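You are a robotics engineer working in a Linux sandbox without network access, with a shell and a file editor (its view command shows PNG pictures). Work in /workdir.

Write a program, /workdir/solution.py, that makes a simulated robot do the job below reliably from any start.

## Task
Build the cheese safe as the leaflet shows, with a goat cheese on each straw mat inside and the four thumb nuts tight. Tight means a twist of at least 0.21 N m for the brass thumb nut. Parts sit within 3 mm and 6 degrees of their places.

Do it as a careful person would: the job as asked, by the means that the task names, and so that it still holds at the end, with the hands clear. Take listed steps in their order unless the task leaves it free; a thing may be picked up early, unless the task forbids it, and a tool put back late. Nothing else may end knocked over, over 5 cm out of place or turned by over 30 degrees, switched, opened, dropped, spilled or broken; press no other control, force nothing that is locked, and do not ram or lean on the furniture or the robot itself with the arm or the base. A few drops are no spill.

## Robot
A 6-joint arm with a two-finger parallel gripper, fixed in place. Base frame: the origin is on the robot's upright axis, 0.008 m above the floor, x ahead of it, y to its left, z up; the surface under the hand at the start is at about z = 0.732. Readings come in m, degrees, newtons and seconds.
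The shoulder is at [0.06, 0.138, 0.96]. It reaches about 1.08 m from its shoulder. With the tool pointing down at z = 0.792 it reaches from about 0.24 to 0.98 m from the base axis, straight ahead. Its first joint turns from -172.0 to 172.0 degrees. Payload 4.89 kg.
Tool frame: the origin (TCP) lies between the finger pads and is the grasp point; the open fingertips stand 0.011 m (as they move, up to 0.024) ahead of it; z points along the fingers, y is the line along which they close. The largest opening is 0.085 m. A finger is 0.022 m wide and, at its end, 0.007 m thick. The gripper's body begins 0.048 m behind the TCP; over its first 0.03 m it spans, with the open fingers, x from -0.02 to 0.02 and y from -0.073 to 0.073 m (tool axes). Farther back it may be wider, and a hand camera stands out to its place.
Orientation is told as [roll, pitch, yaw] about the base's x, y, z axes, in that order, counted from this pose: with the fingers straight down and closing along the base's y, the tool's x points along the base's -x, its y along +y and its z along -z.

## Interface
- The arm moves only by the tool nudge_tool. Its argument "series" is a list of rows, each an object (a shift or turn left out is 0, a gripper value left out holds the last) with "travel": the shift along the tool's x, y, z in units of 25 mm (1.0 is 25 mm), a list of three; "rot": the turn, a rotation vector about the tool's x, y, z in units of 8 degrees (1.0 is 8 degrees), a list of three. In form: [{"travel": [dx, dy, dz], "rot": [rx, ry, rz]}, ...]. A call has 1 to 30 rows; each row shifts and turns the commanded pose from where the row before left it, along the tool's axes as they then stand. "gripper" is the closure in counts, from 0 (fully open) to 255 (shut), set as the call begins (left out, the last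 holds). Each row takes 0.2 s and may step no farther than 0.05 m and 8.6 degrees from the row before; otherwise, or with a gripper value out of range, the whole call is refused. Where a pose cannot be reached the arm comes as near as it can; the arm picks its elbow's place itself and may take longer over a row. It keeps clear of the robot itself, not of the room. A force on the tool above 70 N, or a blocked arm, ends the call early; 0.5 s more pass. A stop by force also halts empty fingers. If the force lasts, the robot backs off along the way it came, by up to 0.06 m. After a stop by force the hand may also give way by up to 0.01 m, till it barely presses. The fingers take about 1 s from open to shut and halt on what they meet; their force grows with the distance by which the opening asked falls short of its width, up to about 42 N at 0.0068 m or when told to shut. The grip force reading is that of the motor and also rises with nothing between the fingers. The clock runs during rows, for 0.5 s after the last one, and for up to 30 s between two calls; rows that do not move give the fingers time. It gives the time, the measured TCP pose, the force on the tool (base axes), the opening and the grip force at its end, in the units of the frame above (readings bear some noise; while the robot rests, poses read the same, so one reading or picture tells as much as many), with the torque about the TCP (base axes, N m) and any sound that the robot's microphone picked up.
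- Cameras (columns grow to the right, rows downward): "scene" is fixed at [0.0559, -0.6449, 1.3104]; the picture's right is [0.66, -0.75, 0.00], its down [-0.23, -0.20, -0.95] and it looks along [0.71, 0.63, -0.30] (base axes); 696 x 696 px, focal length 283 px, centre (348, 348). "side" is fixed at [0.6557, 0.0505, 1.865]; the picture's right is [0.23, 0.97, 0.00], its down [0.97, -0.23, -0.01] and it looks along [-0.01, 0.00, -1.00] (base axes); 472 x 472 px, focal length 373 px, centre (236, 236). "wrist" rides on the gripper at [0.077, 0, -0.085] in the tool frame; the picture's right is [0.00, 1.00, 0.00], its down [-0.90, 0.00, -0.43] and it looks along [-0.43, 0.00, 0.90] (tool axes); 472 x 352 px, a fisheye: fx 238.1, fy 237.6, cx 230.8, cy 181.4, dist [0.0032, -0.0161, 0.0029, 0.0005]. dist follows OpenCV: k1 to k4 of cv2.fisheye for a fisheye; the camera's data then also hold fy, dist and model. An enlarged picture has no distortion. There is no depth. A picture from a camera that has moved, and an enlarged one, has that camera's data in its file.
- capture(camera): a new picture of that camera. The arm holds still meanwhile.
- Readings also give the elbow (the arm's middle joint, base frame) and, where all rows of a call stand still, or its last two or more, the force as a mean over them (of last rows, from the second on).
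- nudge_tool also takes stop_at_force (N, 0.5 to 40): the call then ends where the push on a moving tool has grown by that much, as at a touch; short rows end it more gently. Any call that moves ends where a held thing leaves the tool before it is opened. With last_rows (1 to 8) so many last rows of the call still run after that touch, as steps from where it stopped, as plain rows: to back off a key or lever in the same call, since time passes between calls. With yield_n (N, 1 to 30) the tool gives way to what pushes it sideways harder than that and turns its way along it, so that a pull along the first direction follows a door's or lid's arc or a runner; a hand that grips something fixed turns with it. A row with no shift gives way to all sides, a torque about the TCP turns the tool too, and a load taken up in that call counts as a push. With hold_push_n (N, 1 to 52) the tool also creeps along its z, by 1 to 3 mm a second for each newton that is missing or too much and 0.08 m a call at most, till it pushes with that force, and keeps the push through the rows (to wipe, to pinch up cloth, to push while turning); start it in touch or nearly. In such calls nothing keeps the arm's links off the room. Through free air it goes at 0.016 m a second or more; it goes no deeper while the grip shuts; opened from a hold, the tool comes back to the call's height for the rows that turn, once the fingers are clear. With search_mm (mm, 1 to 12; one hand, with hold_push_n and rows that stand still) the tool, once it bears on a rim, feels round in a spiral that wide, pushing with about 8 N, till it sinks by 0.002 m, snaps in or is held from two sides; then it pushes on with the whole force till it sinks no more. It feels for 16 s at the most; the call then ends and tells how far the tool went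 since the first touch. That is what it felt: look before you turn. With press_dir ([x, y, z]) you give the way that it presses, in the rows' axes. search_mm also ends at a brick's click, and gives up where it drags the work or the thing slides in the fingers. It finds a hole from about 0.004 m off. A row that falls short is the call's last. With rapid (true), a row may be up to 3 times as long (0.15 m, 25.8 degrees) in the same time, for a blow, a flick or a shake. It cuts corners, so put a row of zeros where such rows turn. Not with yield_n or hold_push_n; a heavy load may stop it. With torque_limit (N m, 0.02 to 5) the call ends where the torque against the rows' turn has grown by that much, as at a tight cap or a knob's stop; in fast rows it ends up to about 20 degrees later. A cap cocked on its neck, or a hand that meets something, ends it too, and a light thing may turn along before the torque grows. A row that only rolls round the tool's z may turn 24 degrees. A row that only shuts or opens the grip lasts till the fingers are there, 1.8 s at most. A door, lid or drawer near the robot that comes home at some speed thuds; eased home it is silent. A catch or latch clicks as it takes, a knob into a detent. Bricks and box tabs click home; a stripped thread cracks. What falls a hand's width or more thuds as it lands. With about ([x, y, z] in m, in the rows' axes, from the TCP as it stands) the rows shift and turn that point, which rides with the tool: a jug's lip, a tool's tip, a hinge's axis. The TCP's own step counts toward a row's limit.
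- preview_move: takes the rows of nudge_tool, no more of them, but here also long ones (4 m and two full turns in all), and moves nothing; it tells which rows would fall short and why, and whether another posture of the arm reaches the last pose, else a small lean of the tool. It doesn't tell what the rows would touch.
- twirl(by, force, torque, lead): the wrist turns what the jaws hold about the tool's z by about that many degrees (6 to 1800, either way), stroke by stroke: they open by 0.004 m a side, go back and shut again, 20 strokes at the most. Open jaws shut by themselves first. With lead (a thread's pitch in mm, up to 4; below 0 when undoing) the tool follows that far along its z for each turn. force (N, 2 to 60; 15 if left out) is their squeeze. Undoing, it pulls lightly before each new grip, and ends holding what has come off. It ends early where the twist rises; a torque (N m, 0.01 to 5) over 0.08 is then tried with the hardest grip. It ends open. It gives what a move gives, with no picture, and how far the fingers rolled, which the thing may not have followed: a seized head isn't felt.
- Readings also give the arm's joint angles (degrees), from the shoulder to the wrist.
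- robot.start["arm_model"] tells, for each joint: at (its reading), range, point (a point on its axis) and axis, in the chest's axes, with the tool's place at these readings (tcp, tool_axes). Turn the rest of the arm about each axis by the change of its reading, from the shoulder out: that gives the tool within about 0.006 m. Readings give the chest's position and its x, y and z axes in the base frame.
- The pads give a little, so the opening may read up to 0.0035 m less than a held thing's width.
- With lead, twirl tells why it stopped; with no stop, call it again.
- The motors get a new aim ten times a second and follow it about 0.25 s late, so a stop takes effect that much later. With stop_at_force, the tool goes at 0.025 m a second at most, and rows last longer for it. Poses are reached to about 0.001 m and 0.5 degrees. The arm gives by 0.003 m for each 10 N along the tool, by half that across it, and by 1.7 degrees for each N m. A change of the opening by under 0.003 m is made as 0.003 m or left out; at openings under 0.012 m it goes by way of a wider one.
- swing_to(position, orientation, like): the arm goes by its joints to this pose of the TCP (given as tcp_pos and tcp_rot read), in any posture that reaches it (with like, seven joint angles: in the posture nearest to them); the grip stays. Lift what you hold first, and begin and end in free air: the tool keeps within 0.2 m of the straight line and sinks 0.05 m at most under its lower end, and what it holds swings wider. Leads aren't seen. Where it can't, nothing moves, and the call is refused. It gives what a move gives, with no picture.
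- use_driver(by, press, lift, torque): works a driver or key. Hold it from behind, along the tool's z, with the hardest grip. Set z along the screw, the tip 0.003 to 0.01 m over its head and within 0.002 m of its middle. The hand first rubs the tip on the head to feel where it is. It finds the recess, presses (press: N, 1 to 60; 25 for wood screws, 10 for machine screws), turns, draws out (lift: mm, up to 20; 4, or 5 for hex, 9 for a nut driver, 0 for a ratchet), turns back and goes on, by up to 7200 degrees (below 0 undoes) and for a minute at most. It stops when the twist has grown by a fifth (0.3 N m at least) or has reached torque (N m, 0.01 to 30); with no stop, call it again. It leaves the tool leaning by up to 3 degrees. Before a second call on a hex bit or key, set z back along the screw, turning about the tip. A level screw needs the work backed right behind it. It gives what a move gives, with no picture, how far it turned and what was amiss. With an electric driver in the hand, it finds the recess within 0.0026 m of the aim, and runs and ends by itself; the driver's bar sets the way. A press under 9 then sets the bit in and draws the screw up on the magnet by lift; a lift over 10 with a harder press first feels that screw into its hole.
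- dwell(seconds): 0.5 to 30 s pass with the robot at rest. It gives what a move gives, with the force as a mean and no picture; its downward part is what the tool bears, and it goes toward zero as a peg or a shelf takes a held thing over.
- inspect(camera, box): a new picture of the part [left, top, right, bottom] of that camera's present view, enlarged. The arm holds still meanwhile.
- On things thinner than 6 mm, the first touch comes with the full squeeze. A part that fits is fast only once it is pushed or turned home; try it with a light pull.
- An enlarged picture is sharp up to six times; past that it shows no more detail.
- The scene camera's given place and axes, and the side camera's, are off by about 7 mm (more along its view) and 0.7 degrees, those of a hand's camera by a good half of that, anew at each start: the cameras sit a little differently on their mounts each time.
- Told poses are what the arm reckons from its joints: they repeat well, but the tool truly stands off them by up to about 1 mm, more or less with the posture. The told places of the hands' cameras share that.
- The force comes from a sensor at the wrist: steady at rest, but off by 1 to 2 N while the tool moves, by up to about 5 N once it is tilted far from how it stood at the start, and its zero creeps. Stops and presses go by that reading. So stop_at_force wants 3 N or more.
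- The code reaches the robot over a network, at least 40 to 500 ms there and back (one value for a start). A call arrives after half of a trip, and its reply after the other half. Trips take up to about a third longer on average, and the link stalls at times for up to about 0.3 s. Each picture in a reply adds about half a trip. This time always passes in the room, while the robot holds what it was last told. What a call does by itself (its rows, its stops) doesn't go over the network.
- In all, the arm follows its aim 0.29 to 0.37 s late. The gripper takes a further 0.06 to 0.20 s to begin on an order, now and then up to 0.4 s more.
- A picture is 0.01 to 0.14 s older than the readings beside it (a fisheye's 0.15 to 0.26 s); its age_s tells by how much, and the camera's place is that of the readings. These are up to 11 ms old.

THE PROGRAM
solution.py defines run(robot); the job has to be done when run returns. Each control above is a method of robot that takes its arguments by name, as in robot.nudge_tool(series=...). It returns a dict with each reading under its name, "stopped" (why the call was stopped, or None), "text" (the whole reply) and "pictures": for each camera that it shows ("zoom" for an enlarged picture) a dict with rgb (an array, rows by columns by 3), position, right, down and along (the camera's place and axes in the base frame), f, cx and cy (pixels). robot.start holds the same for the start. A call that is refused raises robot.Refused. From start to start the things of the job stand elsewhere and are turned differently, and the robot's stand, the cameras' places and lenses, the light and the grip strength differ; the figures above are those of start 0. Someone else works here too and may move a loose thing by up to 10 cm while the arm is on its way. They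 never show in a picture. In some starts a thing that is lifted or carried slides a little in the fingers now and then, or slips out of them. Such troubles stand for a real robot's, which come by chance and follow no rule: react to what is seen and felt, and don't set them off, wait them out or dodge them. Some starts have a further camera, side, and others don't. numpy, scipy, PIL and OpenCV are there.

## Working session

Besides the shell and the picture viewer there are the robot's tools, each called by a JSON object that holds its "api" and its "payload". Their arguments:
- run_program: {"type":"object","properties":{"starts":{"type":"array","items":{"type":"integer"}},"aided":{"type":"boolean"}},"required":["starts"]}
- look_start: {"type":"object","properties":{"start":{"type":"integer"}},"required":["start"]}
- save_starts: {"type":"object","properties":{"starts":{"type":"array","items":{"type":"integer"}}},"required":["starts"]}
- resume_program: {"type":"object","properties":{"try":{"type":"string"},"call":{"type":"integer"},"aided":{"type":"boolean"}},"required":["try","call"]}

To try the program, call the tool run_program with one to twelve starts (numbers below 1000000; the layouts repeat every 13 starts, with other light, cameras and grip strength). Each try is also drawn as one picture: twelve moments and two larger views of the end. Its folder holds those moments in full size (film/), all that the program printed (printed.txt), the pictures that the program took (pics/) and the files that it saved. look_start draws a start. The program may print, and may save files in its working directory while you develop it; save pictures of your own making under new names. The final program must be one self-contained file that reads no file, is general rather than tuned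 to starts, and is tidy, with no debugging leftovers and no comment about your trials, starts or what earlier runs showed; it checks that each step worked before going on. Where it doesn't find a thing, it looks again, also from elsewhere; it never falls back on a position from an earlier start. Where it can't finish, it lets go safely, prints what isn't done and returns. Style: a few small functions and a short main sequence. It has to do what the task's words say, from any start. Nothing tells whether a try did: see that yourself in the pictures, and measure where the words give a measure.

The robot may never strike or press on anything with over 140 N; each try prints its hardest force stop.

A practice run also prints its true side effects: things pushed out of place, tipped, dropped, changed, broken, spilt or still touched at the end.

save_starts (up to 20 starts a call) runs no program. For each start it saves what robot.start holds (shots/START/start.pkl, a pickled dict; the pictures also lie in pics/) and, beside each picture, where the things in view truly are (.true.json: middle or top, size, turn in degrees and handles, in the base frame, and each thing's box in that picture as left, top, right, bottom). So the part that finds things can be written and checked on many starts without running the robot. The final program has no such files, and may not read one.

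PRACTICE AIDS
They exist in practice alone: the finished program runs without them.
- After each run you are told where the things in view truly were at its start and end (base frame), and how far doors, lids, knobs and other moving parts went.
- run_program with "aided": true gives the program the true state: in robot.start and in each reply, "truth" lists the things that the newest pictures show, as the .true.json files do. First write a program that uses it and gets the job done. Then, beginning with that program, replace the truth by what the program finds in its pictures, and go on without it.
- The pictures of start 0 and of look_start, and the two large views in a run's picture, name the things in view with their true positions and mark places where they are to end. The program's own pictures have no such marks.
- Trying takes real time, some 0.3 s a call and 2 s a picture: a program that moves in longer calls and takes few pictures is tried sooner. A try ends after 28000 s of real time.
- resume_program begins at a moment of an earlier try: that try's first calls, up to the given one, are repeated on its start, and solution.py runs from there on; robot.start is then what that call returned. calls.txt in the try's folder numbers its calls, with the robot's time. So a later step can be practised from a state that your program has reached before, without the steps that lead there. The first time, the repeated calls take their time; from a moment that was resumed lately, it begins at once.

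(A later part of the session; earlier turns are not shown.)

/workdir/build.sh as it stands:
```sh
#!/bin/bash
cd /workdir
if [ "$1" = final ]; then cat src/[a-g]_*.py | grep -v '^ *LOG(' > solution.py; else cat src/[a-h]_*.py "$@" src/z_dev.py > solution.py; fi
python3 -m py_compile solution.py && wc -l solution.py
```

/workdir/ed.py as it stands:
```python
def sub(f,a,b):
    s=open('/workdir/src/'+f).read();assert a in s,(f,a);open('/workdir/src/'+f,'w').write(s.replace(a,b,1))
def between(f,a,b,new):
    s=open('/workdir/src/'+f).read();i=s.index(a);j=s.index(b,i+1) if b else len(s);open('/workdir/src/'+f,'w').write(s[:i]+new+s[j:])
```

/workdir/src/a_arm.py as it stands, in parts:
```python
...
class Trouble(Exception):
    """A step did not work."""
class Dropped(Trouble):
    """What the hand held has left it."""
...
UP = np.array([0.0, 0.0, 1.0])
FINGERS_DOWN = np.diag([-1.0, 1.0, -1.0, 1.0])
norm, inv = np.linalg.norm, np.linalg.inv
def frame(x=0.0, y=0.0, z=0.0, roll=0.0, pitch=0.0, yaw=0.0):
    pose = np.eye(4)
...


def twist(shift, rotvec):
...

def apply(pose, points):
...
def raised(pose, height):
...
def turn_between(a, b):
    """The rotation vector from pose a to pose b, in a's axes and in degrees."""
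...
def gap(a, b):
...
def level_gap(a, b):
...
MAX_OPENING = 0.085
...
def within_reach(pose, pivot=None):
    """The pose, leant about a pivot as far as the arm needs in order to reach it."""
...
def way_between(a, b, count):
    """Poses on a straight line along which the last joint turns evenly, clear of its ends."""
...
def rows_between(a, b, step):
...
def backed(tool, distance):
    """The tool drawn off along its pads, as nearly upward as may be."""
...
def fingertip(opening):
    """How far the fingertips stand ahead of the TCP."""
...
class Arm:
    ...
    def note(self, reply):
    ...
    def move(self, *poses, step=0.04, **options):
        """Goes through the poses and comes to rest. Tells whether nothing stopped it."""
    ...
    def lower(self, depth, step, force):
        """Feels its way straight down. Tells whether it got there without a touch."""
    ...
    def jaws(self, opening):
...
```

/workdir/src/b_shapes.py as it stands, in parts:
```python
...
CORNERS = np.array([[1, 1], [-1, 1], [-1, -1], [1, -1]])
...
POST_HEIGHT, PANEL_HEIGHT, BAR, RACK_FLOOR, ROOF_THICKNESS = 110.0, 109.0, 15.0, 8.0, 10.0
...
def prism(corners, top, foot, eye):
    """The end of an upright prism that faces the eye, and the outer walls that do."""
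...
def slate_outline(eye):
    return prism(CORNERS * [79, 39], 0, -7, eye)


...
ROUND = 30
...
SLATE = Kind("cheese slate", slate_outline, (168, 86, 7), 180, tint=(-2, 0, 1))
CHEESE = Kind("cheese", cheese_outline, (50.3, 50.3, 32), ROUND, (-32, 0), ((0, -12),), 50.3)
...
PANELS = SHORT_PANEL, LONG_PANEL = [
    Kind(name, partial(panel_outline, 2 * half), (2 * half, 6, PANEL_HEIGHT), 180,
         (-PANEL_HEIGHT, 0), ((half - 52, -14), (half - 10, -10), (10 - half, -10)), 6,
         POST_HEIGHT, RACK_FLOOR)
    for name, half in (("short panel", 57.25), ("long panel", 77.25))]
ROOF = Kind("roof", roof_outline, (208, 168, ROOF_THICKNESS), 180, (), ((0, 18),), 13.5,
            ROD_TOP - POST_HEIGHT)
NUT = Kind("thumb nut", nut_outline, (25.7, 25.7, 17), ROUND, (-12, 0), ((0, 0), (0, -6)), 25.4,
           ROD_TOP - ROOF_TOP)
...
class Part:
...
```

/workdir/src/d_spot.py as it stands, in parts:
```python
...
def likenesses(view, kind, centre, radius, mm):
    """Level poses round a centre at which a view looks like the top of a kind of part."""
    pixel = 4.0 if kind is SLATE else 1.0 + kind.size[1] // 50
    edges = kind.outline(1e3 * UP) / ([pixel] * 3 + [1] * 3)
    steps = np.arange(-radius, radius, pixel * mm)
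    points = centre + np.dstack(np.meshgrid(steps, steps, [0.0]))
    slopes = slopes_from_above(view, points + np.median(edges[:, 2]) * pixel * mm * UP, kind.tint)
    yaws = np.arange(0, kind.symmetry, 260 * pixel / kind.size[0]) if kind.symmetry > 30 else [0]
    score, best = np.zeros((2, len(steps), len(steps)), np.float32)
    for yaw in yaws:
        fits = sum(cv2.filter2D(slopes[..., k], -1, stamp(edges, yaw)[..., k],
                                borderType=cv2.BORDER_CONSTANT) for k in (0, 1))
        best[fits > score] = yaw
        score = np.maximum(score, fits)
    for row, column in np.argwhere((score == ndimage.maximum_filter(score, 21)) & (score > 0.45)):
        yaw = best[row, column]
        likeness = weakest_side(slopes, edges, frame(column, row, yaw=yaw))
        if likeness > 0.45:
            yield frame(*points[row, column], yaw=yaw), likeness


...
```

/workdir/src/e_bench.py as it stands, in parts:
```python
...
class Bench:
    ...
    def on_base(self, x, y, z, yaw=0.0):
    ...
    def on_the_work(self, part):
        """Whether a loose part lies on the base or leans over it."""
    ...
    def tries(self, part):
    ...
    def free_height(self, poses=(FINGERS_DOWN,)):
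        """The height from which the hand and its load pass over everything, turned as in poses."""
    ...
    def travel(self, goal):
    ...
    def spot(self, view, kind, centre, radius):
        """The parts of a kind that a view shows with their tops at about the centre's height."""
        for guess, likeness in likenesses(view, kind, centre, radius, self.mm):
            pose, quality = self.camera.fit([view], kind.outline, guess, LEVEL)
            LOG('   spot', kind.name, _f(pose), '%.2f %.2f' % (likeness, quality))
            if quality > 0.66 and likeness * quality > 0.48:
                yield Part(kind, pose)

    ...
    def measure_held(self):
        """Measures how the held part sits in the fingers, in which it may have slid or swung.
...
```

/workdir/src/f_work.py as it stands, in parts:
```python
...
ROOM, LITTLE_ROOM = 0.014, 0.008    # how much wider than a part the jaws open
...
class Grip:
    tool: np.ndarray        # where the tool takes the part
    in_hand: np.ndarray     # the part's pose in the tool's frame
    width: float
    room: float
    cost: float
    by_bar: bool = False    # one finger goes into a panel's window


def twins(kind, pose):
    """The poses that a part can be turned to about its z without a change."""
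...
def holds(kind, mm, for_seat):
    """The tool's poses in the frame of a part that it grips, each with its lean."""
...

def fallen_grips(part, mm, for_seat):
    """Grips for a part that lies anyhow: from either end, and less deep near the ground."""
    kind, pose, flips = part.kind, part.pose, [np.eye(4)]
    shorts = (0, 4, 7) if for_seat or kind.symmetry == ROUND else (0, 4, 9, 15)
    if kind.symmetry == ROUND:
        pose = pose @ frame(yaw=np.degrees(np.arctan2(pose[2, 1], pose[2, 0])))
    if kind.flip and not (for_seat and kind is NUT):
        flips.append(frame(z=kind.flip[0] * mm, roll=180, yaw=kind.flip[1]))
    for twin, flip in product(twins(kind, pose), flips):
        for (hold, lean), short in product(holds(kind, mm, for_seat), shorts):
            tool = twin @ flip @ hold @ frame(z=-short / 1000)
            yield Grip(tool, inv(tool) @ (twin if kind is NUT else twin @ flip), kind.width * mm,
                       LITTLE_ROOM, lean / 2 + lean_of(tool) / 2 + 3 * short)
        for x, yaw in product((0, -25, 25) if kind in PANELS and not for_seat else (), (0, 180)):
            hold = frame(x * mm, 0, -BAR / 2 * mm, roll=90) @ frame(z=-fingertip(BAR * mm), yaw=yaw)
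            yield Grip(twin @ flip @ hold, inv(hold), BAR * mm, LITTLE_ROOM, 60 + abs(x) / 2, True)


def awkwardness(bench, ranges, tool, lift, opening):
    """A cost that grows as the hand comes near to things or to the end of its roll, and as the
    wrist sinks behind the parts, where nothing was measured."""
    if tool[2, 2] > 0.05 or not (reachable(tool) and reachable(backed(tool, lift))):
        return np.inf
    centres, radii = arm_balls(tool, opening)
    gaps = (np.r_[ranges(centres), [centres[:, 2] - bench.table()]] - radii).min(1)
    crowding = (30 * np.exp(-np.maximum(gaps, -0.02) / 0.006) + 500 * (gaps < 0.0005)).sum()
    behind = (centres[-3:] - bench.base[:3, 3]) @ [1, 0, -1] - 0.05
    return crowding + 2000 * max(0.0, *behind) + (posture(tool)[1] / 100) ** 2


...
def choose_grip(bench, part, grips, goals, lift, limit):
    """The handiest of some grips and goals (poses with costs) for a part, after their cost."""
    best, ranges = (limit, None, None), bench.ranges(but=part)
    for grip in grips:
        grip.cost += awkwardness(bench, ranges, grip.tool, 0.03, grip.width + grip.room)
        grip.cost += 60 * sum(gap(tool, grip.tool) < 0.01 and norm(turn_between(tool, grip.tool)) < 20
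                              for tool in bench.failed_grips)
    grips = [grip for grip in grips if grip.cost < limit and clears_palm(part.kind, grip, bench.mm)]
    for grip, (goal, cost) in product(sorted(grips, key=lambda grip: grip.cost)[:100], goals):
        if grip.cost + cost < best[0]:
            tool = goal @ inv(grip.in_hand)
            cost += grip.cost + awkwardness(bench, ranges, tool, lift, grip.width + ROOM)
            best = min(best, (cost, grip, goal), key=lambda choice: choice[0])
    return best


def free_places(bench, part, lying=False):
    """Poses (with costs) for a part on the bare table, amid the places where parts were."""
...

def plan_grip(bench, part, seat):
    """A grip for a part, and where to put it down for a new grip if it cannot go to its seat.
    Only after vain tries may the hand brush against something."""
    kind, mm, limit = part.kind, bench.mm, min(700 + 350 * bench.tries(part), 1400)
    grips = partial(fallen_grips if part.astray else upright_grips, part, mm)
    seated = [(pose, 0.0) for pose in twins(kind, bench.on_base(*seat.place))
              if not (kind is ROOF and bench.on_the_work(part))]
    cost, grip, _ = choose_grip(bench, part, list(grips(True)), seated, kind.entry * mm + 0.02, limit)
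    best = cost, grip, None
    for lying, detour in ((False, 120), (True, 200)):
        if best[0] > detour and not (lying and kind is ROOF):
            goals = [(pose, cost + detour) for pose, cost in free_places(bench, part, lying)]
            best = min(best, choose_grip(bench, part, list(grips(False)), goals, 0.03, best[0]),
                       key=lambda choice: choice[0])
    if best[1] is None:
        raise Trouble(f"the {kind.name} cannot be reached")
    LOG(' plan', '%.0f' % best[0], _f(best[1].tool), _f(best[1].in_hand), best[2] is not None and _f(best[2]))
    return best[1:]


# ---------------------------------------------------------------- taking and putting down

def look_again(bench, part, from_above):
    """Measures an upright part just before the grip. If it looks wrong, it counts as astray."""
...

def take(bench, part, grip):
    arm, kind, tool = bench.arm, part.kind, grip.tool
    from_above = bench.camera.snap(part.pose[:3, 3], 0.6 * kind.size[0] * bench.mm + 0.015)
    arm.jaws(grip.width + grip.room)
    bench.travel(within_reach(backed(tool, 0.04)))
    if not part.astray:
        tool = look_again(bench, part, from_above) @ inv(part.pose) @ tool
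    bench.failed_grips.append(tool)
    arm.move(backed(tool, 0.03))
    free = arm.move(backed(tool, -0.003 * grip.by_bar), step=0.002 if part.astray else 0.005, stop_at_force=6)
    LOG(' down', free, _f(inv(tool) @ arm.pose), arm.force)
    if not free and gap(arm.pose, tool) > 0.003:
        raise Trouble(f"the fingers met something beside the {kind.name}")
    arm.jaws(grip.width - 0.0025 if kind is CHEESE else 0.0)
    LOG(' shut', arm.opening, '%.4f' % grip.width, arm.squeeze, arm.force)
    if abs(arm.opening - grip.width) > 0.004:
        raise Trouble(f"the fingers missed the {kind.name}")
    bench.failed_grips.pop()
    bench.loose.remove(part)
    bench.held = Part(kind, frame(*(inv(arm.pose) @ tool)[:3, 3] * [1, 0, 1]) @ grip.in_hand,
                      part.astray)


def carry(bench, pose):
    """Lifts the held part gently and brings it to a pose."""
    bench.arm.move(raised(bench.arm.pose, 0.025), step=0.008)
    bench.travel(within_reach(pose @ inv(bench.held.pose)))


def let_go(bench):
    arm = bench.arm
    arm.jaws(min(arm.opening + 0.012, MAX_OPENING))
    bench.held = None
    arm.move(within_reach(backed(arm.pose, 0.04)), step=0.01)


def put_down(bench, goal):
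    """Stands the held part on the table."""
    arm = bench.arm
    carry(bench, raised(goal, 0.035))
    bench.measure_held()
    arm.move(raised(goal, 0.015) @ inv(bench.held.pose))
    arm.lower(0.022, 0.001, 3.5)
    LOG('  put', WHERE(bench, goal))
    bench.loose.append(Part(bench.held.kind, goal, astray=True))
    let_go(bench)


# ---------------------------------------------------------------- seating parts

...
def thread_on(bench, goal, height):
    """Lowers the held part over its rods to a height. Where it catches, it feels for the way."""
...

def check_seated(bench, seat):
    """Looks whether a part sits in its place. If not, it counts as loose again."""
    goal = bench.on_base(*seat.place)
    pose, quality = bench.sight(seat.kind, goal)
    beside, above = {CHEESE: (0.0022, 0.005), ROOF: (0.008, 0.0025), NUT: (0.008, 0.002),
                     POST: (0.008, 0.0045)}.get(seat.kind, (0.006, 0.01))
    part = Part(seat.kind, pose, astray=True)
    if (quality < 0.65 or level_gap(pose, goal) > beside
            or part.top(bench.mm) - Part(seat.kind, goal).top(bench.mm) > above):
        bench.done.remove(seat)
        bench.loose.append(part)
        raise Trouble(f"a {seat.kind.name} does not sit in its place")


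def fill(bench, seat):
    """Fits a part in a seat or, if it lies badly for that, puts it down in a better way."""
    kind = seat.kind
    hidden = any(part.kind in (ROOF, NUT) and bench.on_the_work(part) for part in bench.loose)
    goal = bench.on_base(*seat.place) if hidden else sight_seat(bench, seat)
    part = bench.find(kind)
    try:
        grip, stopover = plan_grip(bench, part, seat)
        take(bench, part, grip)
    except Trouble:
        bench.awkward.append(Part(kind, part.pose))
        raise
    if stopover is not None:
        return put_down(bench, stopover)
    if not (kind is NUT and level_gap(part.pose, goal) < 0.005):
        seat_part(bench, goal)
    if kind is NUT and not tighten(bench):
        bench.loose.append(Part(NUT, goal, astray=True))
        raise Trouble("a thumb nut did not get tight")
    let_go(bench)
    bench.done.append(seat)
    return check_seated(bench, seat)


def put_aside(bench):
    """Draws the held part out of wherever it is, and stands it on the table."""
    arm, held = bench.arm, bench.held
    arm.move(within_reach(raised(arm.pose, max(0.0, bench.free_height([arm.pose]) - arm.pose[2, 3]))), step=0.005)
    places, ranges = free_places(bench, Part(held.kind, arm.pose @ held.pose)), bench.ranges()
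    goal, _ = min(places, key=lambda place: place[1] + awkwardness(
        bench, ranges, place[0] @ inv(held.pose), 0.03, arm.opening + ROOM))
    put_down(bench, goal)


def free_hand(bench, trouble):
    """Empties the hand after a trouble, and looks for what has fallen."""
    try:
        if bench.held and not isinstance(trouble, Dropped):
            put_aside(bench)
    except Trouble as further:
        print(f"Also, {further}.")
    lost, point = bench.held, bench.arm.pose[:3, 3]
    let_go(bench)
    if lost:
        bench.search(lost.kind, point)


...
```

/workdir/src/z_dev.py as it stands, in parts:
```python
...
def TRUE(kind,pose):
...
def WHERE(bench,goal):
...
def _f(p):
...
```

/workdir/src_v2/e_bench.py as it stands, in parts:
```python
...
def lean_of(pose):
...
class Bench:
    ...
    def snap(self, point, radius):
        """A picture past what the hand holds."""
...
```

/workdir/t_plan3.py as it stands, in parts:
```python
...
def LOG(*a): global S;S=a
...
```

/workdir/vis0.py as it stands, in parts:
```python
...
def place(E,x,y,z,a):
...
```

```bash
cd /workdir && python3 - <<'E'
from ed import *
sub('b_shapes.py','prism(CORNERS * [79, 39], 0, -7, eye)','prism(CORNERS * [80, 39], 0, -7, eye)')
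sub('d_spot.py','pixel = 4.0 if','pixel = 5.0 if')
sub('b_shapes.py','''(-PANEL_HEIGHT, 0), ((half - 52, -14), (half - 10, -10), (10 - half, -10)), 6,
         POST_HEIGHT, RACK_FLOOR)''','''(-PANEL_HEIGHT, 0), ((half - 52, -14),), 6, POST_HEIGHT, RACK_FLOOR)''')
sub('e_bench.py','''            if quality > 0.66 and likeness * quality > 0.48:
''','''            if likeness > 0.6 if kind is SLATE else quality > max(0.66, 0.48 / likeness):
''')
f='f_work.py'
sub(f,"    by_bar: bool = False    # one finger goes into a panel's window\n","    levered: np.ndarray = None      # where the tool is once it has levered a panel up\n")
between(f,'def fallen_grips(','def awkwardness(','''def either_end(kind, mm):
    if not kind.flip:
        return [np.eye(4)]
    return [np.eye(4), frame(z=kind.flip[0] * mm, roll=180, yaw=kind.flip[1])]


def fallen_grips(part, mm, for_seat):
    """Grips for a part that lies anyhow: from either end, and less deep near the ground."""
    kind, pose = part.kind, part.pose
    if kind in PANELS and not for_seat:
        yield from edge_grips(part, mm)
        return
    flips = either_end(kind, mm)[:1 if for_seat and kind is NUT else 2]
    shorts = (0, 4, 7) if for_seat or kind.symmetry == ROUND else (0, 4, 9, 15)
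    if kind.symmetry == ROUND:
        pose = pose @ frame(yaw=np.degrees(np.arctan2(pose[2, 1], pose[2, 0])))
    for twin, flip, (hold, lean), short in product(twins(kind, pose), flips,
                                                   holds(kind, mm, for_seat), shorts):
        tool = twin @ flip @ hold @ frame(z=-short / 1000)
        yield Grip(tool, inv(tool) @ (twin if kind is NUT else twin @ flip), kind.width * mm,
                   LITTLE_ROOM, lean / 2 + lean_of(tool) / 2 + 3 * short)


def edge_grips(part, mm):
    """Grips for a fallen panel by an edge or a corner. The hand may slant against it: then one
    finger reaches under the edge, and the shutting jaws lever the panel up about its far end."""
    length, thickness, height = np.array(part.kind.size) * mm
    rims = [FINGERS_DOWN @ frame(side * (length / 2 - inward), 0, down, pitch=-side * lean)
            for inward, down, lean in ((0.052, 0, 0), (0.02, 0, 0), (0, 0, 45), (0, 0.02, 90),
                                       (0, height / 2, 90)) for side in (1, -1)]
    for twin, flip, rim in product(twins(part.kind, part.pose), either_end(part.kind, mm), rims):
        beside, _, inward = apply(inv(rim), -height / 2 * UP)
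        edge = twin @ flip @ rim
        for slant, depth in product((0, 20, -20, 35, -35, 48, -48, 60, -60), (0.008, 0.013, 0.02)):
            sine, side = np.sin(np.radians(abs(slant))), np.sign(slant) / 2
            width = (thickness + depth * sine) / np.sqrt(1 - sine ** 2)
            tool = (edge @ frame(y=-side * thickness, roll=slant)
                    @ frame(y=side * width, z=depth - fingertip(width)))
            shut = frame(z=depth - fingertip(thickness))
            levered = edge @ frame(z=2 * inward, roll=slant) @ frame(z=-2 * inward) @ shut
            cost = abs(slant) + lean_of(tool) / 2 + 0.5 / depth + 600 * abs(beside) + 1000 * inward
            yield Grip(tool, inv(rim @ shut), width, LITTLE_ROOM, cost - 75, levered)


''')
between(f,'def plan_grip(','# ---------------------------------------------------------------- taking','''def grips_for(bench, part, for_seat):
    """While a panel stands between the fingers, each finger has to keep to its face."""
    grips = (fallen_grips if part.astray else upright_grips)(part, bench.mm, for_seat)
    return [grip for grip in grips
            if not bench.held or grip.tool[:3, 1] @ bench.arm.pose[:3, 1] > 0.98]


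def plan_grip(bench, part, seat):
    """A grip for a part, and where to put it down for a new grip if it cannot go to its seat.
    Only after vain tries may the hand brush against something."""
    kind, limit = part.kind, min(700 + 350 * bench.tries(part), 1400)
    seated = [(pose, 0.0) for pose in twins(kind, bench.on_base(*seat.place))
              if not (kind is ROOF and bench.on_the_work(part))]
    cost, grip, _ = choose_grip(bench, part, grips_for(bench, part, True), seated,
                                kind.entry * bench.mm + 0.02, limit)
    best = cost, grip, None
    for lying, detour in ((False, 120), (True, 200)):
        if best[0] > detour and not (lying and kind is ROOF):
            goals = [(pose, cost + detour) for pose, cost in free_places(bench, part, lying)]
            choice = choose_grip(bench, part, grips_for(bench, part, False), goals, 0.03, best[0])
            best = choice if choice[1] else best
    if best[1] is None:
        raise Trouble(f"the {kind.name} cannot be reached")
    LOG(' plan', '%.0f' % best[0], _f(best[1].tool), _f(best[1].in_hand), '%.0f' % (1e3 * best[1].width), best[2] is not None and _f(best[2]))
    return best[1:]


''')
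between(f,'def take(','def carry(','''def take(bench, part, grip):
    arm, kind, tool = bench.arm, part.kind, grip.tool
    from_above = bench.camera.snap(part.pose[:3, 3], 0.6 * kind.size[0] * bench.mm + 0.015)
    arm.jaws(grip.width + grip.room)
    bench.travel(within_reach(backed(tool, 0.04)))
    if not part.astray:
        tool = look_again(bench, part, from_above) @ inv(part.pose) @ tool
    bench.failed_grips.append(tool)
    arm.move(backed(tool, 0.03))
    free = arm.move(tool, step=0.002 if part.astray else 0.005, stop_at_force=6)
    LOG(' down', free, _f(inv(tool) @ arm.pose), arm.force)
    if not free and gap(arm.pose, tool) > 0.003:
        raise Trouble(f"the fingers met something beside the {kind.name}")
    shut_on(bench, part, grip, tool)
    bench.failed_grips.pop()
    bench.loose.remove(part)
    if grip.levered is not None:
        arm.move(grip.levered, step=0.005, stop_at_force=15)
        LOG(' levered', arm.opening, arm.force, TRUE(kind, arm.pose))


def shut_on(bench, part, grip, tool):
    arm, kind = bench.arm, part.kind
    arm.jaws(grip.width - 0.0025 if kind is CHEESE else 0.0)
    LOG(' shut', arm.opening, '%.4f' % grip.width, arm.squeeze, arm.force)
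    if not kind.width * bench.mm - 0.004 < arm.opening < grip.width + 0.004:
        raise Dropped(f"the fingers missed the {kind.name}")
    missed_by = frame(*(inv(arm.pose) @ tool)[:3, 3] * [1, 0, 1])
    bench.held = Part(kind, missed_by @ grip.in_hand, part.astray)


def slide_to(bench, part, grip):
    """Changes the grip on a panel without leaving it, for it does not stand by itself."""
    arm = bench.arm
    shift, turn = (inv(arm.pose) @ grip.tool)[:3, 3], np.radians(turn_between(arm.pose, grip.tool))
    arm.jaws(grip.width + grip.room)
    arm.move(*[arm.pose @ twist(k / 3 * shift, k / 3 * turn) for k in (1, 2, 3)], step=0.005)
    shut_on(bench, part, grip, grip.tool)


def fetch(bench, part, seat):
    """Takes a part. One that lies badly is first set on the table for a better grip.
    Tells whether it is in the hand, ready for its seat."""
    try:
        grip, stopover = plan_grip(bench, part, seat)
        take(bench, part, grip)
    except Trouble:
        bench.awkward.append(Part(part.kind, part.pose))
        raise
    for _ in range(4):
        if stopover is None:
            return True
        part = set_down(bench, stopover)
        if part.kind not in PANELS:
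            bench.loose.append(part)
            let_go(bench)
            return False
        grip, stopover = plan_grip(bench, part, seat)
        slide_to(bench, part, grip)
    raise Trouble(f"no good grip on the {part.kind.name} was found")


''')
between(f,'def put_down(','# ---------------------------------------------------------------- seating','''def set_down(bench, goal):
    """Lowers the held part until it touches the ground at a pose. Gives it as it stands then."""
    arm = bench.arm
    carry(bench, raised(goal, 0.045))
    bench.measure_held()
    arm.move(raised(goal, 0.025) @ inv(bench.held.pose))
    arm.lower(0.035, 0.001, 3.5)
    LOG('  put', WHERE(bench, goal))
    return Part(bench.held.kind, arm.pose @ bench.held.pose, astray=True)


''')
between(f,"""    try:
        grip, stopover = plan_grip(bench, part, seat)
        take(bench, part, grip)
    except Trouble:
        bench.awkward.append(Part(kind, part.pose))""","    if not (kind is NUT and level_gap","""    if not fetch(bench, part, seat):
        return
""")
sub(f,"    return check_seated(bench, seat)","    check_seated(bench, seat)")
between(f,'def put_aside(','def free_hand(','''def empty_slots(bench):
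    return [(pose, 100 * norm(pose[:2, 3])) for home in bench.laid_out if home.kind in PANELS
            and all(level_gap(home.pose, part.pose) > 0.025 for part in bench.loose)
            for pose in twins(home.kind, home.pose)]


def put_aside(bench):
    """Draws the held part out of wherever it is, and stands it on the table or in a slot."""
    arm, held, ranges = bench.arm, bench.held, bench.ranges()
    lift = max(0.0, bench.free_height([arm.pose]) - arm.pose[2, 3])
    arm.move(within_reach(raised(arm.pose, lift)), step=0.005)
    slots = empty_slots(bench) if held.kind in PANELS else []
    places = slots or free_places(bench, Part(held.kind, arm.pose @ held.pose))
    goal, _ = min(places, key=lambda place: place[1] + awkwardness(
        bench, ranges, place[0] @ inv(held.pose), 0.03, arm.opening + ROOM))
    set_down(bench, goal)
    if slots:
        thread_on(bench, goal, 0.003)
    bench.loose.append(Part(held.kind, goal, astray=True))
    let_go(bench)


''')
E
python3 t_sl.py; ./build.sh && OMP_NUM_THREADS=1 python3 t_plan3.py 11
```

```text
runs/018_start0 0.73/2 0.45/286
runs/018_start10 0.58/3 0.63/3
runs/018_start3 0.77/4 0.75/1 0.49/492 0.48/458
runs/018_start4 0.67/5 0.71/5
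runs/018_start5 0.89/2 0.49/5 0.51/540
runs/018_start8 0.88/1 0.46/257 0.53/509 0.55/497
runs/019_start1 0.84/1 0.51/522
runs/019_start11 0.81/0 0.47/261 0.49/492
runs/019_start12 0.70/3 0.71/2
runs/019_start2 0.76/4 0.77/1
runs/019_start3 0.75/1 0.76/1
runs/019_start6 0.62/5 0.47/502
runs/019_start7 0.75/4 0.85/1 0.49/256 0.56/459 0.49/458 0.52/482
runs/019_start9 0.80/3 0.80/1 0.46/276
1581 solution.py
0 thumb nut tilt 41 gap 66 49 take lean 41 seat 0s
2 thumb nut tilt 41 gap 98 45 take lean 41 seat 0s
3 thumb nut tilt 41 gap 16 210 take lean 21 goal tilt 0 lean 45 2s
4 thumb nut tilt 41 gap 68 180 take lean 26 goal tilt 0 lean 15 1s
1 thumb nut tilt 180 gap 48 350 take lean 30 goal tilt 90 lean 60 7s
5 thumb nut tilt 180 gap 49 366 take lean 30 goal tilt 90 lean 60 8s
6 thumb nut tilt 180 gap 53 352 take lean 30 goal tilt 90 lean 60 7s
7 thumb nut tilt 90 gap 51 348 take lean 0 goal tilt 90 lean 0 4s
8 thumb nut tilt 90 gap 52 239 take lean 30 goal tilt 0 lean 60 4s
11 thumb nut tilt 41 gap 84 176 take lean 11 goal tilt 0 lean 30 1s
9 thumb nut tilt nan gap 54 357 take lean 30 goal tilt 90 lean 60 7s
12 thumb nut tilt 90 gap 26 238 take lean 30 goal tilt 0 lean 60 4smultiprocessing.pool.RemoteTraceback: 
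"""
Traceback (most recent call last):
  File "/workdir/t_plan3.py", line 10, in one
    s,si,seed=a;b=mk(s);rng=np.random.default_rng(seed*100+s);seat=SEATS[si];kind=seat.kind
                  ~~^^^
  File "/workdir/t_plan3.py", line 4, in mk
    T=allT(s);b=[t for t in T if 'base' in t['name']][0];mm=b['size'][1]/176 if b['size'][1]<b['size'][0] else b['size'][0]/176
                ~~~~~~~~~~~~~~~~~~~~~~~~~~~~~~~~~~~~~^^^
IndexError: list index out of range
"""

The above exception was the direct cause of the following exception:

Traceback (most recent call last):
  File "/workdir/t_plan3.py", line 23, in <module>
    if __name__=='__main__': Pool(2).map(one,[(s,int(si),0) for si in sys.argv[1:] for s in range(13)],1)
                             ~~~~~~~~~~~^^^^^^^^^^^^^^^^^^^^^^^^^^^^^^^^^^^^^^^^^^^^^^^^^^^^^^^^^^^^^^^^^
IndexError: list index out of range
```

```bash
cd /workdir && python3 - <<'E'
from ed import *
sub('f_work.py','[:100], goals)','[:250], goals)')
sub('f_work.py','(True, 200))','(True, 260))')
E
cat > src/x_slip.py <<'E'
# practice only: lets a part go at a random moment of a carry to its seat
_rng=None;_carry=carry;_count={}
def carry(bench,pose):
    global _rng
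    arm=bench.arm;robot=arm.robot
    _rng=_rng or np.random.default_rng(int(robot.start['pictures']['wrist']['rgb'].sum())+_SEED)
    if _sys._getframe(1).f_code.co_name!='seat_part': return _carry(bench,pose)
    n=_count[len(bench.done)]=_count.get(len(bench.done),-1)+1
    if _rng.random()>_P.get(bench.held.kind.name,0)-n: return _carry(bench,pose)
    arm.move(raised(arm.pose, 0.025), step=0.008)
    goal=within_reach(pose @ inv(bench.held.pose));h=bench.free_height(way_between(arm.pose, goal, 12))
    way=[arm.pose]+[within_reach(raised(p, max(0.0, h - p[2, 3]))) for p in (arm.pose, goal)]+[goal]
    rows=[row for a, b in zip(way, way[1:]) for row in rows_between(a, b, 0.04) + [{}]]+[{}]
    k=int(_rng.integers(3,min(len(rows)-1,30)))
    arm.note(robot.nudge_tool(series=rows[:k]))
    arm.note(robot.nudge_tool(series=rows[k:k+2],gripper=int(255*(1-(arm.opening+0.008)/MAX_OPENING))))
    LOG('PRACTICE DROP',bench.held.kind.name,k,len(rows))
    raise Dropped('practice')
E
cat > src/x_cfg.py <<'E'
_SEED=0;_P={'post':1}
SEATS=SEATS[2:6]
E
./build.sh src/x_slip.py src/x_cfg.py
```

```text
1601 solution.py
```

{"api": "run_program", "payload": {"starts": [2,7,11,12], "aided": true}}

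```text
start 2: the program ran to its end; ended at 889 s after 405 calls; force stops 1, the hardest at 82 N; side effects: none; picture: runs/025_start2/film.png
truly, at the start (base frame, m): grooved post middle [0.487, 0.536, 0.798], turned -95.0 degrees; grooved post middle [0.398, 0.589, 0.798], turned 29.0 degrees; grooved post middle [0.326, 0.537, 0.798], turned -147.0 degrees; grooved post middle [0.542, 0.787, 0.798], turned 89.0 degrees; short mesh panel middle [0.574, 0.593, 0.805], turned -64.0 degrees; short mesh panel middle [0.61, 0.611, 0.805], turned -64.0 degrees; long mesh panel middle [0.647, 0.629, 0.805], turned -64.0 degrees; long mesh panel middle [0.684, 0.648, 0.805], turned -64.0 degrees; round goat cheese middle [0.397, 0.408, 0.759], turned -149.0 degrees; round goat cheese middle [0.386, 0.16, 0.759], turned 16.0 degrees; cheese safe roof middle [0.758, 0.14, 0.763], turned -157.0 degrees; brass thumb nut middle [0.268, 0.528, 0.752], turned 138.0 degrees; brass thumb nut middle [0.412, 0.497, 0.752], turned 109.0 degrees; brass thumb nut middle [0.733, 0.431, 0.752], turned 50.0 degrees; brass thumb nut middle [0.812, 0.436, 0.752], turned -27.0 degrees
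truly, at the end (base frame, m): grooved post middle [0.63, 0.481, 0.815], turned -173.0 degrees; grooved post middle [0.523, 0.3, 0.815], turned 6.0 degrees; grooved post middle [0.503, 0.467, 0.815], turned -83.0 degrees; grooved post middle [0.649, 0.315, 0.815], turned 97.0 degrees; short mesh panel middle [0.585, 0.604, 0.805], turned -63.0 degrees; short mesh panel middle [0.619, 0.621, 0.805], turned -63.0 degrees; long mesh panel middle [0.656, 0.64, 0.805], turned -63.0 degrees; long mesh panel middle [0.693, 0.658, 0.805], turned -63.0 degrees; round goat cheese middle [0.397, 0.409, 0.759], turned -148.0 degrees; round goat cheese middle [0.388, 0.153, 0.759], turned 17.0 degrees; cheese safe roof middle [0.758, 0.14, 0.763], turned -157.0 degrees; brass thumb nut middle [0.268, 0.528, 0.752], turned 138.0 degrees; brass thumb nut middle [0.412, 0.497, 0.752], turned 109.0 degrees; brass thumb nut middle [0.733, 0.431, 0.752], turned 50.0 degrees; brass thumb nut middle [0.812, 0.436, 0.752], turned -27.0 degrees; panel stand middle [0.638, 0.631, 0.756], turned -63.0 degrees
Trying again: practice.
Trying again: practice.
Trying again: practice.
Trying again: the arm was stopped on its way.
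Trying again: practice.
The cheese safe is built.

start 7: the program ran to its end; ended at 1218 s after 530 calls; force stops 0; side effects: none; picture: runs/025_start7/film.png
truly, at the start (base frame, m): grooved post middle [0.419, 0.469, 0.791], turned -57.0 degrees; grooved post middle [0.35, 0.568, 0.791], turned 2.0 degrees; grooved post middle [0.367, 0.615, 0.791], turned -174.0 degrees; grooved post middle [0.38, 0.701, 0.791], turned 68.0 degrees; short mesh panel middle [0.489, 0.652, 0.798], turned -107.0 degrees; short mesh panel middle [0.526, 0.64, 0.798], turned -107.0 degrees; long mesh panel middle [0.563, 0.628, 0.798], turned -107.0 degrees; long mesh panel middle [0.6, 0.617, 0.798], turned -107.0 degrees; round goat cheese middle [0.72, 0.339, 0.755], turned 45.0 degrees; round goat cheese middle [0.377, 0.209, 0.755], turned -121.0 degrees; cheese safe roof middle [0.685, 0.167, 0.759], turned 77.0 degrees; brass thumb nut middle [0.318, 0.402, 0.748], turned -152.0 degrees; brass thumb nut middle [0.73, 0.554, 0.748], turned -53.0 degrees; brass thumb nut middle [0.372, 0.524, 0.748], turned 137.0 degrees; brass thumb nut middle [0.752, 0.427, 0.748], turned -51.0 degrees; cheese slate middle [0.496, 0.178, 0.744], turned -82.0 degrees
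truly, at the end (base frame, m): grooved post middle [0.482, 0.473, 0.808], turned -82.0 degrees; grooved post middle [0.502, 0.316, 0.808], turned 8.0 degrees; grooved post middle [0.541, 0.423, 0.808], turned 117.0 degrees; grooved post middle [0.623, 0.332, 0.808], turned 98.0 degrees; short mesh panel middle [0.489, 0.652, 0.798], turned -107.0 degrees; short mesh panel middle [0.526, 0.64, 0.798], turned -107.0 degrees; long mesh panel middle [0.563, 0.628, 0.798], turned -107.0 degrees; long mesh panel middle [0.6, 0.617, 0.798], turned -107.0 degrees; round goat cheese middle [0.72, 0.339, 0.755], turned 45.0 degrees; round goat cheese middle [0.377, 0.209, 0.755], turned -121.0 degrees; cheese safe roof middle [0.685, 0.167, 0.759], turned 77.0 degrees; brass thumb nut middle [0.318, 0.402, 0.748], turned -152.0 degrees; brass thumb nut middle [0.73, 0.554, 0.748], turned -53.0 degrees; brass thumb nut middle [0.376, 0.525, 0.748], turned 137.0 degrees; brass thumb nut middle [0.752, 0.427, 0.748], turned -51.0 degrees; cheese safe base middle [0.552, 0.402, 0.809], turned -82.0 degrees
Trying again: practice.
Trying again: practice.
Trying again: practice.
Trying again: the post is not as it seemed.
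Trying again: the post is not as it seemed.
Trying again: the post is not as it seemed.
Trying again: the post is not as it seemed.
Trying again: the post is not as it seemed.
Trying again: the post is not as it seemed.
Trying again: the post is not as it seemed.
Trying again: the post is not as it seemed.
Trying again: the post is not as it seemed.
Trying again: the post is not as it seemed.
Trying again: the post is not as it seemed.
Trying again: the post is not as it seemed.
Giving up: the post could not be fitted.
Not fitted: post.

start 11: the program ran to its end; ended at 1093 s after 506 calls; force stops 5, the hardest at 89 N; side effects: none; picture: runs/025_start11/film.png
truly, at the start (base frame, m): grooved post middle [0.705, 0.322, 0.791], turned -84.0 degrees; grooved post middle [0.619, 0.316, 0.791], turned 16.0 degrees; grooved post middle [0.563, 0.325, 0.791], turned -161.0 degrees; grooved post middle [0.725, 0.41, 0.791], turned 68.0 degrees; short mesh panel middle [0.804, 0.297, 0.799], turned -95.0 degrees; short mesh panel middle [0.847, 0.293, 0.799], turned -95.0 degrees; long mesh panel middle [0.89, 0.29, 0.799], turned -95.0 degrees; long mesh panel middle [0.933, 0.286, 0.799], turned -95.0 degrees; round goat cheese middle [0.497, 0.055, 0.751], turned 178.0 degrees; round goat cheese middle [0.644, -0.119, 0.758], turned 109.0 degrees; cheese safe roof middle [0.893, -0.217, 0.755], turned 161.0 degrees; brass thumb nut middle [0.575, 0.017, 0.743], turned 103.0 degrees; brass thumb nut middle [0.458, 0.244, 0.743], turned 13.0 degrees; brass thumb nut middle [0.702, 0.271, 0.743], turned 157.0 degrees; brass thumb nut middle [0.667, -0.234, 0.743], turned 117.0 degrees
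truly, at the end (base frame, m): grooved post middle [0.804, 0.0, 0.809], turned 86.0 degrees; grooved post middle [0.671, 0.009, 0.809], turned -4.0 degrees; grooved post middle [0.683, 0.183, 0.809], turned -4.0 degrees; grooved post middle [0.817, 0.175, 0.809], turned 176.0 degrees; short mesh panel middle [0.823, 0.314, 0.799], turned -99.0 degrees; short mesh panel middle [0.864, 0.295, 0.799], turned -99.0 degrees; long mesh panel middle [0.903, 0.29, 0.799], turned -99.0 degrees; long mesh panel middle [0.946, 0.284, 0.799], turned -99.0 degrees; round goat cheese middle [0.497, 0.055, 0.751], turned 178.0 degrees; round goat cheese middle [0.644, -0.119, 0.758], turned 109.0 degrees; cheese safe roof middle [0.893, -0.217, 0.755], turned 161.0 degrees; brass thumb nut middle [0.575, 0.017, 0.743], turned 103.0 degrees; brass thumb nut middle [0.458, 0.244, 0.743], turned 13.0 degrees; brass thumb nut middle [0.702, 0.271, 0.743], turned 157.0 degrees; brass thumb nut middle [0.667, -0.234, 0.743], turned 117.0 degrees; cheese safe base middle [0.743, 0.092, 0.81], turned -94.0 degrees
Trying again: practice.
Trying again: practice.
Trying again: practice.
Trying again: practice.
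Trying again: the arm was stopped on its way.
Trying again: the fingers met something beside the post.
Trying again: the fingers met something beside the post.
Trying again: the fingers met something beside the post.
Trying again: the fingers met something beside the post.
Trying again: the arm was stopped on its way.
Trying again: the fingers met something beside the post.
Trying again: the arm was stopped on its way.
The cheese safe is built.

start 12: the program ran to its end; ended at 804 s after 379 calls; force stops 2, the hardest at 96 N; side effects: none; picture: runs/025_start12/film.png
truly, at the start (base frame, m): grooved post middle [0.569, 0.391, 0.786], turned -82.0 degrees; grooved post middle [0.578, 0.451, 0.786], turned 6.0 degrees; grooved post middle [0.496, 0.439, 0.786], turned 177.0 degrees; grooved post middle [0.563, 0.606, 0.786], turned 117.0 degrees; short mesh panel middle [0.657, 0.459, 0.794], turned -61.0 degrees; short mesh panel middle [0.694, 0.48, 0.794], turned -61.0 degrees; long mesh panel middle [0.731, 0.5, 0.794], turned -61.0 degrees; long mesh panel middle [0.769, 0.521, 0.794], turned -61.0 degrees; round goat cheese middle [0.494, 0.127, 0.747], turned -38.0 degrees; round goat cheese middle [0.496, 0.215, 0.747], turned -113.0 degrees; cheese safe roof middle [0.809, -0.071, 0.751], turned -74.0 degrees; brass thumb nut middle [0.549, 0.286, 0.739], turned 10.0 degrees; brass thumb nut middle [0.489, 0.385, 0.739], turned 52.0 degrees; brass thumb nut middle [0.54, -0.001, 0.739], turned -170.0 degrees; brass thumb nut middle [0.832, 0.257, 0.739], turned 67.0 degrees
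truly, at the end (base frame, m): grooved post middle [0.639, 0.15, 0.805], turned 7.0 degrees; grooved post middle [0.769, 0.165, 0.805], turned 96.0 degrees; grooved post middle [0.619, 0.321, 0.805], turned -83.0 degrees; grooved post middle [0.75, 0.337, 0.805], turned -173.0 degrees; short mesh panel middle [0.654, 0.465, 0.794], turned -61.0 degrees; short mesh panel middle [0.694, 0.48, 0.794], turned -61.0 degrees; long mesh panel middle [0.731, 0.5, 0.794], turned -61.0 degrees; long mesh panel middle [0.769, 0.521, 0.794], turned -61.0 degrees; round goat cheese middle [0.494, 0.127, 0.747], turned -38.0 degrees; round goat cheese middle [0.496, 0.215, 0.747], turned -113.0 degrees; cheese safe roof middle [0.809, -0.071, 0.751], turned -74.0 degrees; brass thumb nut middle [0.549, 0.286, 0.739], turned 10.0 degrees; brass thumb nut middle [0.489, 0.385, 0.739], turned 52.0 degrees; brass thumb nut middle [0.54, -0.001, 0.739], turned -170.0 degrees; brass thumb nut middle [0.832, 0.257, 0.739], turned 67.0 degrees; leaflet middle [1.016, 0.366, 0.863], turned -75.0 degrees
Trying again: practice.
Trying again: practice.
Trying again: practice.
Trying again: practice.
Trying again: the fingers met something beside the post.
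Trying again: the fingers met something beside the post.
The cheese safe is built.
```

```bash
cd /workdir; cat > rec.py <<'E'
import sys,re,glob
# compact story of runs: rec.py pattern [from to] ; -v for all lines
v='-v' in sys.argv;A=[a for a in sys.argv[1:] if a!='-v'];lo,hi=(int(A[1]),int(A[2])) if len(A)>2 else (0,1e9)
for f in sorted(glob.glob('/workdir/runs/%s/dev.txt'%A[0])):
    print('==',f.split('/')[-2]);last=''
    for l in open(f):
        m=re.match(r'(\d+)/\d+ +(.*)',l)
        if not m: print(l.rstrip()[:150]);continue
        n,t=int(m[1]),m[2]
        if not lo<=n<=hi or t.startswith('spot'): continue
        if not v and not re.match(r'TROUBLE (?!practice)|examine|put|down False|plan \d\d\d|seek|PRACTICE|levered|Traceback',t) and not (t.startswith('plan') and last.startswith(('examine','put'))): continue
        if not v and t.startswith('examine') and last.startswith('examine') and t.split('TRUE')[-1]==last.split('TRUE')[-1]: continue
        last=t
        t=re.sub(r'\([^)]*\)',lambda g:re.sub(r'-?\d+\.\d+',lambda x:('%.1f'%float(x[0])) if v and abs(float(x[0]))<20 else '%d'%round(float(x[0])),g[0]).replace(' | ','|'),t)
        t=re.sub(r'; the commanded pose[^\']*| z \[.*|PRACTICE | M\[[^]]*\]','',t);t=re.sub(r'(?<=[\[ -])0\.(\d{1,3})(?=,|\] yaw)',lambda x:str(int(x[1].ljust(3,'0'))),t)
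        print(n,re.sub(' +',' ',t)[:170])
E
python3 rec.py '025*'
```

```text
== 025_start11
46 DROP post 7 19
64 examine post (547 295 747|-90 0 173) 0.98 TRUE [554, 352, 748] yaw 173.0 tilt 90
76 plan 82 (548 301 756|-180 -60 83) (-10 0 -1|150 0 -90) 27 False
120 DROP post 6 17
138 examine post (573 307 747|151 -90 -32) 0.96 TRUE [545, 357, 748] yaw -151.0 tilt 90
150 plan 85 (521 401 754|-179 -65 -62) (-9 0 -2|-155 0 90) 27 False
190 DROP post 5 34
208 examine post (707 312 847|0 0 -82) 1.00 TRUE [707, 312, 791] yaw -82.0 tilt 0
228 plan 3 (707 312 839|180 0 -82) (0 0 -8|180 0 0) 27 False
268 DROP post 15 22
286 examine post (791 219 766|-90 0 2) 0.93 TRUE [792, 163, 766] yaw -178.0 tilt 90
298 plan 89 (791 213 773|-180 -65 -88) (-9 0 -2|155 0 -90) 27 False
301 TROUBLE the arm was stopped on its way post (801 222 847|-172 -61 -94)
315 examine post (791 219 766|-115 90 -23) 0.94 TRUE [792, 163, 766] yaw -178.0 tilt 90
315 plan 207 (790 222 775|-180 -45 -89) (-4 0 8|-180 -45 -180) 27 (662 318 848|0 0 36)
320 down False (32 -7 -41|1 -3 1) [ 0.4 -1.6 6. ]
320 TROUBLE the fingers met something beside the post post (797 228 826|-177 -42 -90)
334 examine post (791 219 765|-66 90 26) 0.94 TRUE [792, 163, 766] yaw -178.0 tilt 90
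334 plan 209 (791 222 774|180 45 92) (4 0 8|180 -45 0) 27 (662 318 848|0 0 -144)
339 down False (-33 5 -41|-1 2 1) [ 0.1 -2.4 7.6]
339 TROUBLE the fingers met something beside the post post (796 228 827|178 42 90)
353 examine post (791 219 766|-111 90 -19) 0.93 TRUE [792, 163, 766] yaw -178.0 tilt 90
353 plan 216 (791 216 778|180 15 92) (6 0 11|-180 -75 0) 27 (662 318 848|0 0 -84)
358 down False (-4 0 -21|0 0 0) [-1. 0.1 1.7]
358 TROUBLE the fingers met something beside the post post (791 218 799|180 15 91)
372 examine post (790 219 766|-107 90 -15) 0.95 TRUE [792, 163, 766] yaw -178.0 tilt 90
372 plan 225 (790 224 784|-180 -30 -88) (-5 0 19|180 -60 180) 27 (662 318 848|0 0 36)
377 down False (15 0 -31|0 0 0) [-0.7 -0.7 2.6]
377 TROUBLE the fingers met something beside the post post (790 226 818|-180 -30 -88)
391 seek base (743 91 753|0 0 86) 0.8893805309734514
403 examine post (791 219 766|-90 0 2) 0.94 TRUE [792, 163, 766] yaw -178.0 tilt 90
403 plan 93 (791 214 772|-180 -70 -89) (-7 0 -3|160 0 -90) 27 False
406 TROUBLE the arm was stopped on its way post (801 222 847|-173 -65 -94)
420 examine post (791 219 765|-143 90 -51) 0.95 TRUE [792, 163, 766] yaw -178.0 tilt 90
420 plan 229 (791 216 778|-180 -15 -88) (-6 0 11|-180 -75 -180) 27 (662 318 848|0 0 -24)
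425 down False (2 0 -7|0 0 0) [-0.1 -0.7 0.2]
425 TROUBLE the fingers met something beside the post post (790 216 785|-180 -15 -88)
439 examine post (791 219 766|-145 90 -53) 0.94 TRUE [792, 163, 766] yaw -178.0 tilt 90
439 plan 225 (790 232 777|-180 -60 -88) (-3 0 16|-180 -30 -180) 27 (662 318 848|0 0 36)
442 TROUBLE the arm was stopped on its way post (799 236 854|-171 -59 -96)
456 examine post (791 219 765|-178 90 -86) 0.87 TRUE [792, 163, 766] yaw -178.0 tilt 90
456 plan 234 (793 135 780|180 -30 92) (-33 0 -2|120 0 -90) 27 (662 318 848|0 0 -54)
469 put (0 1 0|0 0 0) F[0.6 1. 1.5] TRUE [662, 318, 791] yaw -56.0 tilt 1
483 examine post (661 317 847|0 0 -56) 0.96 TRUE [661, 318, 791] yaw -56.0 tilt 0
483 plan 3 (661 317 839|180 0 -146) (0 0 -8|180 0 -90) 27 False
== 025_start12
46 DROP post 7 23
64 examine post (517 418 842|0 0 -169) 0.93 TRUE [518, 418, 786] yaw -170.0 tilt 0
76 plan 4 (518 418 835|-180 0 -169) (0 0 -7|180 0 0) 26 False
115 DROP post 4 21
133 examine post (569 392 731|-180 0 8) 0.98 TRUE [569, 392, 786] yaw -82.0 tilt 0
141 examine post (711 413 744|41 85 -21) 0.51 TRUE [619, 321, 805] yaw -83.0 tilt 0
153 examine post (569 392 731|180 0 8) 0.98 TRUE [569, 392, 786] yaw -82.0 tilt 0
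153 plan 3 (569 392 835|180 0 98) (0 0 -7|-180 0 -180) 26 False
192 DROP post 9 21
210 examine post (589 372 744|90 0 22) 0.90 TRUE [568, 424, 744] yaw -161.0 tilt 90
222 plan 96 (549 471 751|-180 -65 -68) (-9 0 -2|180 25 0) 26 False
262 DROP post 11 18
280 examine post (716 378 762|-137 90 -65) 0.94 TRUE [698, 326, 762] yaw 161.0 tilt 90
292 plan 208 (716 378 773|-180 -30 -109) (-5 0 10|-180 -60 -180) 26 (532 415 842|0 0 27)
297 down False (23 -4 -56|-2 -2 -2) [ 0. -0.5 4.8]
297 TROUBLE the fingers met something beside the post post (722 384 833|177 -28 -107)
311 examine post (716 378 762|-112 90 -41) 0.96 TRUE [698, 326, 762] yaw 161.0 tilt 90
311 plan 210 (716 378 773|180 30 71) (5 0 10|180 -60 0) 26 (532 415 842|0 0 -153)
316 down False (-24 4 -55|2 2 -1) [-0.5 0.1 3.3]
316 TROUBLE the fingers met something beside the post post (722 384 833|-178 28 73)
330 examine post (716 378 762|177 90 -112) 0.95 TRUE [698, 326, 762] yaw 161.0 tilt 90
330 plan 227 (681 274 778|-180 -15 71) (-6 0 15|105 0 -90) 26 (532 415 842|0 0 -153)
342 put (1 0 0|0 0 0) F[1.8 0.2 0.7] TRUE [531, 416, 787] yaw -152.0 tilt 1
356 examine post (532 415 842|0 0 -152) 0.95 TRUE [532, 415, 786] yaw -152.0 tilt 0
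356 plan 2 (532 415 834|-180 0 -152) (0 0 -7|180 0 0) 26 False
== 025_start2
46 DROP post 6 17
64 examine post (286 546 756|69 90 9) 0.95 TRUE [259, 593, 756] yaw 30.0 tilt 90
76 plan 85 (235 635 764|-180 -60 -60) (-10 0 0|150 0 -90) 26 False
115 DROP post 9 17
133 examine post (454 352 757|90 0 102) 0.95 TRUE [401, 341, 756] yaw -78.0 tilt 90
145 plan 214 (354 331 769|180 0 -168) (6 0 13|0 90 0) 26 (422 352 851|0 0 98)
158 put (0 0 -1|0 0 0) F[-2.4 -1. -0.9] TRUE [422, 354, 798] yaw 98.0 tilt 0
172 examine post (422 354 851|0 0 98) 0.95 TRUE [422, 354, 798] yaw 98.0 tilt 0
172 plan 2 (422 354 844|-180 0 -82) (0 0 -7|-180 0 -180) 26 False
211 DROP post 4 32
229 examine post (507 518 760|-96 27 84) 0.99 TRUE [561, 515, 766] yaw -83.0 tilt 85
241 plan 228 (582 521 782|153 8 -10) (35 0 7|-180 -75 0) 26 (407 536 851|0 0 -57)
244 TROUBLE the arm was stopped on its way post (588 544 857|156 7 -9)
289 examine post (511 524 753|146 77 -40) 0.38 TRUE [562, 524, 756] yaw -91.0 tilt 90
313 plan 243 (545 524 769|180 0 179) (36 0 13|180 -90 0) 26 (407 536 851|0 0 -57)
326 put (0 1 0|0 0 0) F[ 2.5 0.3 -0.7] TRUE [406, 538, 798] yaw 33.0 tilt 180
341 examine post (406 538 851|0 0 -57) 0.97 TRUE [406, 538, 798] yaw 33.0 tilt 180
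341 plan 3 (406 538 844|-180 0 -57) (0 0 -7|180 0 0) 26 False
350 DROP post 5 24
368 examine post (388 568 756|90 0 -10) 0.98 TRUE [398, 621, 756] yaw -10.0 tilt 90
380 plan 95 (389 571 766|180 -60 80) (-10 0 3|-150 0 90) 26 False
== 025_start7
46 DROP post 9 13
64 examine post (482 472 764|180 0 3) 0.86 TRUE [482, 472, 815] yaw -87.0 tilt 0
84 plan 6 (483 472 860|180 0 -177) (0 0 -6|180 0 -90) 24 False
122 DROP post 6 17
140 examine post (397 463 753|67 -90 -157) 0.92 TRUE [397, 412, 753] yaw 0.0 tilt 90
152 plan 97 (397 362 761|179 -65 91) (-8 0 3|-155 0 90) 24 False
192 DROP post 13 21
254 TROUBLE the post is not as it seemed post (541 422 880|-180 0 118)
268 examine post (541 423 849|0 0 116) 0.42 TRUE [541, 423, 808] yaw 117.0 tilt 0
290 plan 3 (541 423 839|-180 0 118) (0 0 -6|180 0 0) 24 False
294 TROUBLE the post is not as it seemed post (541 423 880|180 0 118)
320 TROUBLE the post is not as it seemed post (542 423 880|180 0 117)
332 TROUBLE the post is not as it seemed post (541 424 880|-180 0 116)
344 TROUBLE the post is not as it seemed post (541 424 881|180 0 118)
356 TROUBLE the post is not as it seemed post (541 423 879|180 0 116)
370 examine post (541 423 850|0 0 117) 0.49 TRUE [541, 423, 808] yaw 117.0 tilt 0
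392 plan 3 (541 423 839|180 0 117) (0 0 -6|180 0 0) 24 False
396 TROUBLE the post is not as it seemed post (541 424 880|180 0 118)
408 TROUBLE the post is not as it seemed post (541 425 880|-180 0 116)
420 TROUBLE the post is not as it seemed post (541 423 879|-180 0 116)
434 examine post (541 423 854|0 0 116) 0.53 TRUE [541, 423, 808] yaw 117.0 tilt 0
450 examine post (552 668 804|14 59 87) 0.34 TRUE [482, 473, 808] yaw -82.0 tilt 0
464 plan 3 (542 423 839|180 0 118) (0 0 -6|180 0 0) 24 False
468 TROUBLE the post is not as it seemed post (542 424 879|180 0 118)
480 TROUBLE the post is not as it seemed post (541 423 879|180 0 116)
494 examine post (541 423 850|0 0 117) 0.45 TRUE [541, 423, 808] yaw 117.0 tilt 0
510 examine post (523 586 753|167 -55 -94) 0.30 TRUE [482, 473, 808] yaw -82.0 tilt 0
524 plan 3 (542 423 839|-180 0 118) (0 0 -6|180 0 0) 24 False
528 TROUBLE the post is not as it seemed post (541 424 880|180 0 118)
```

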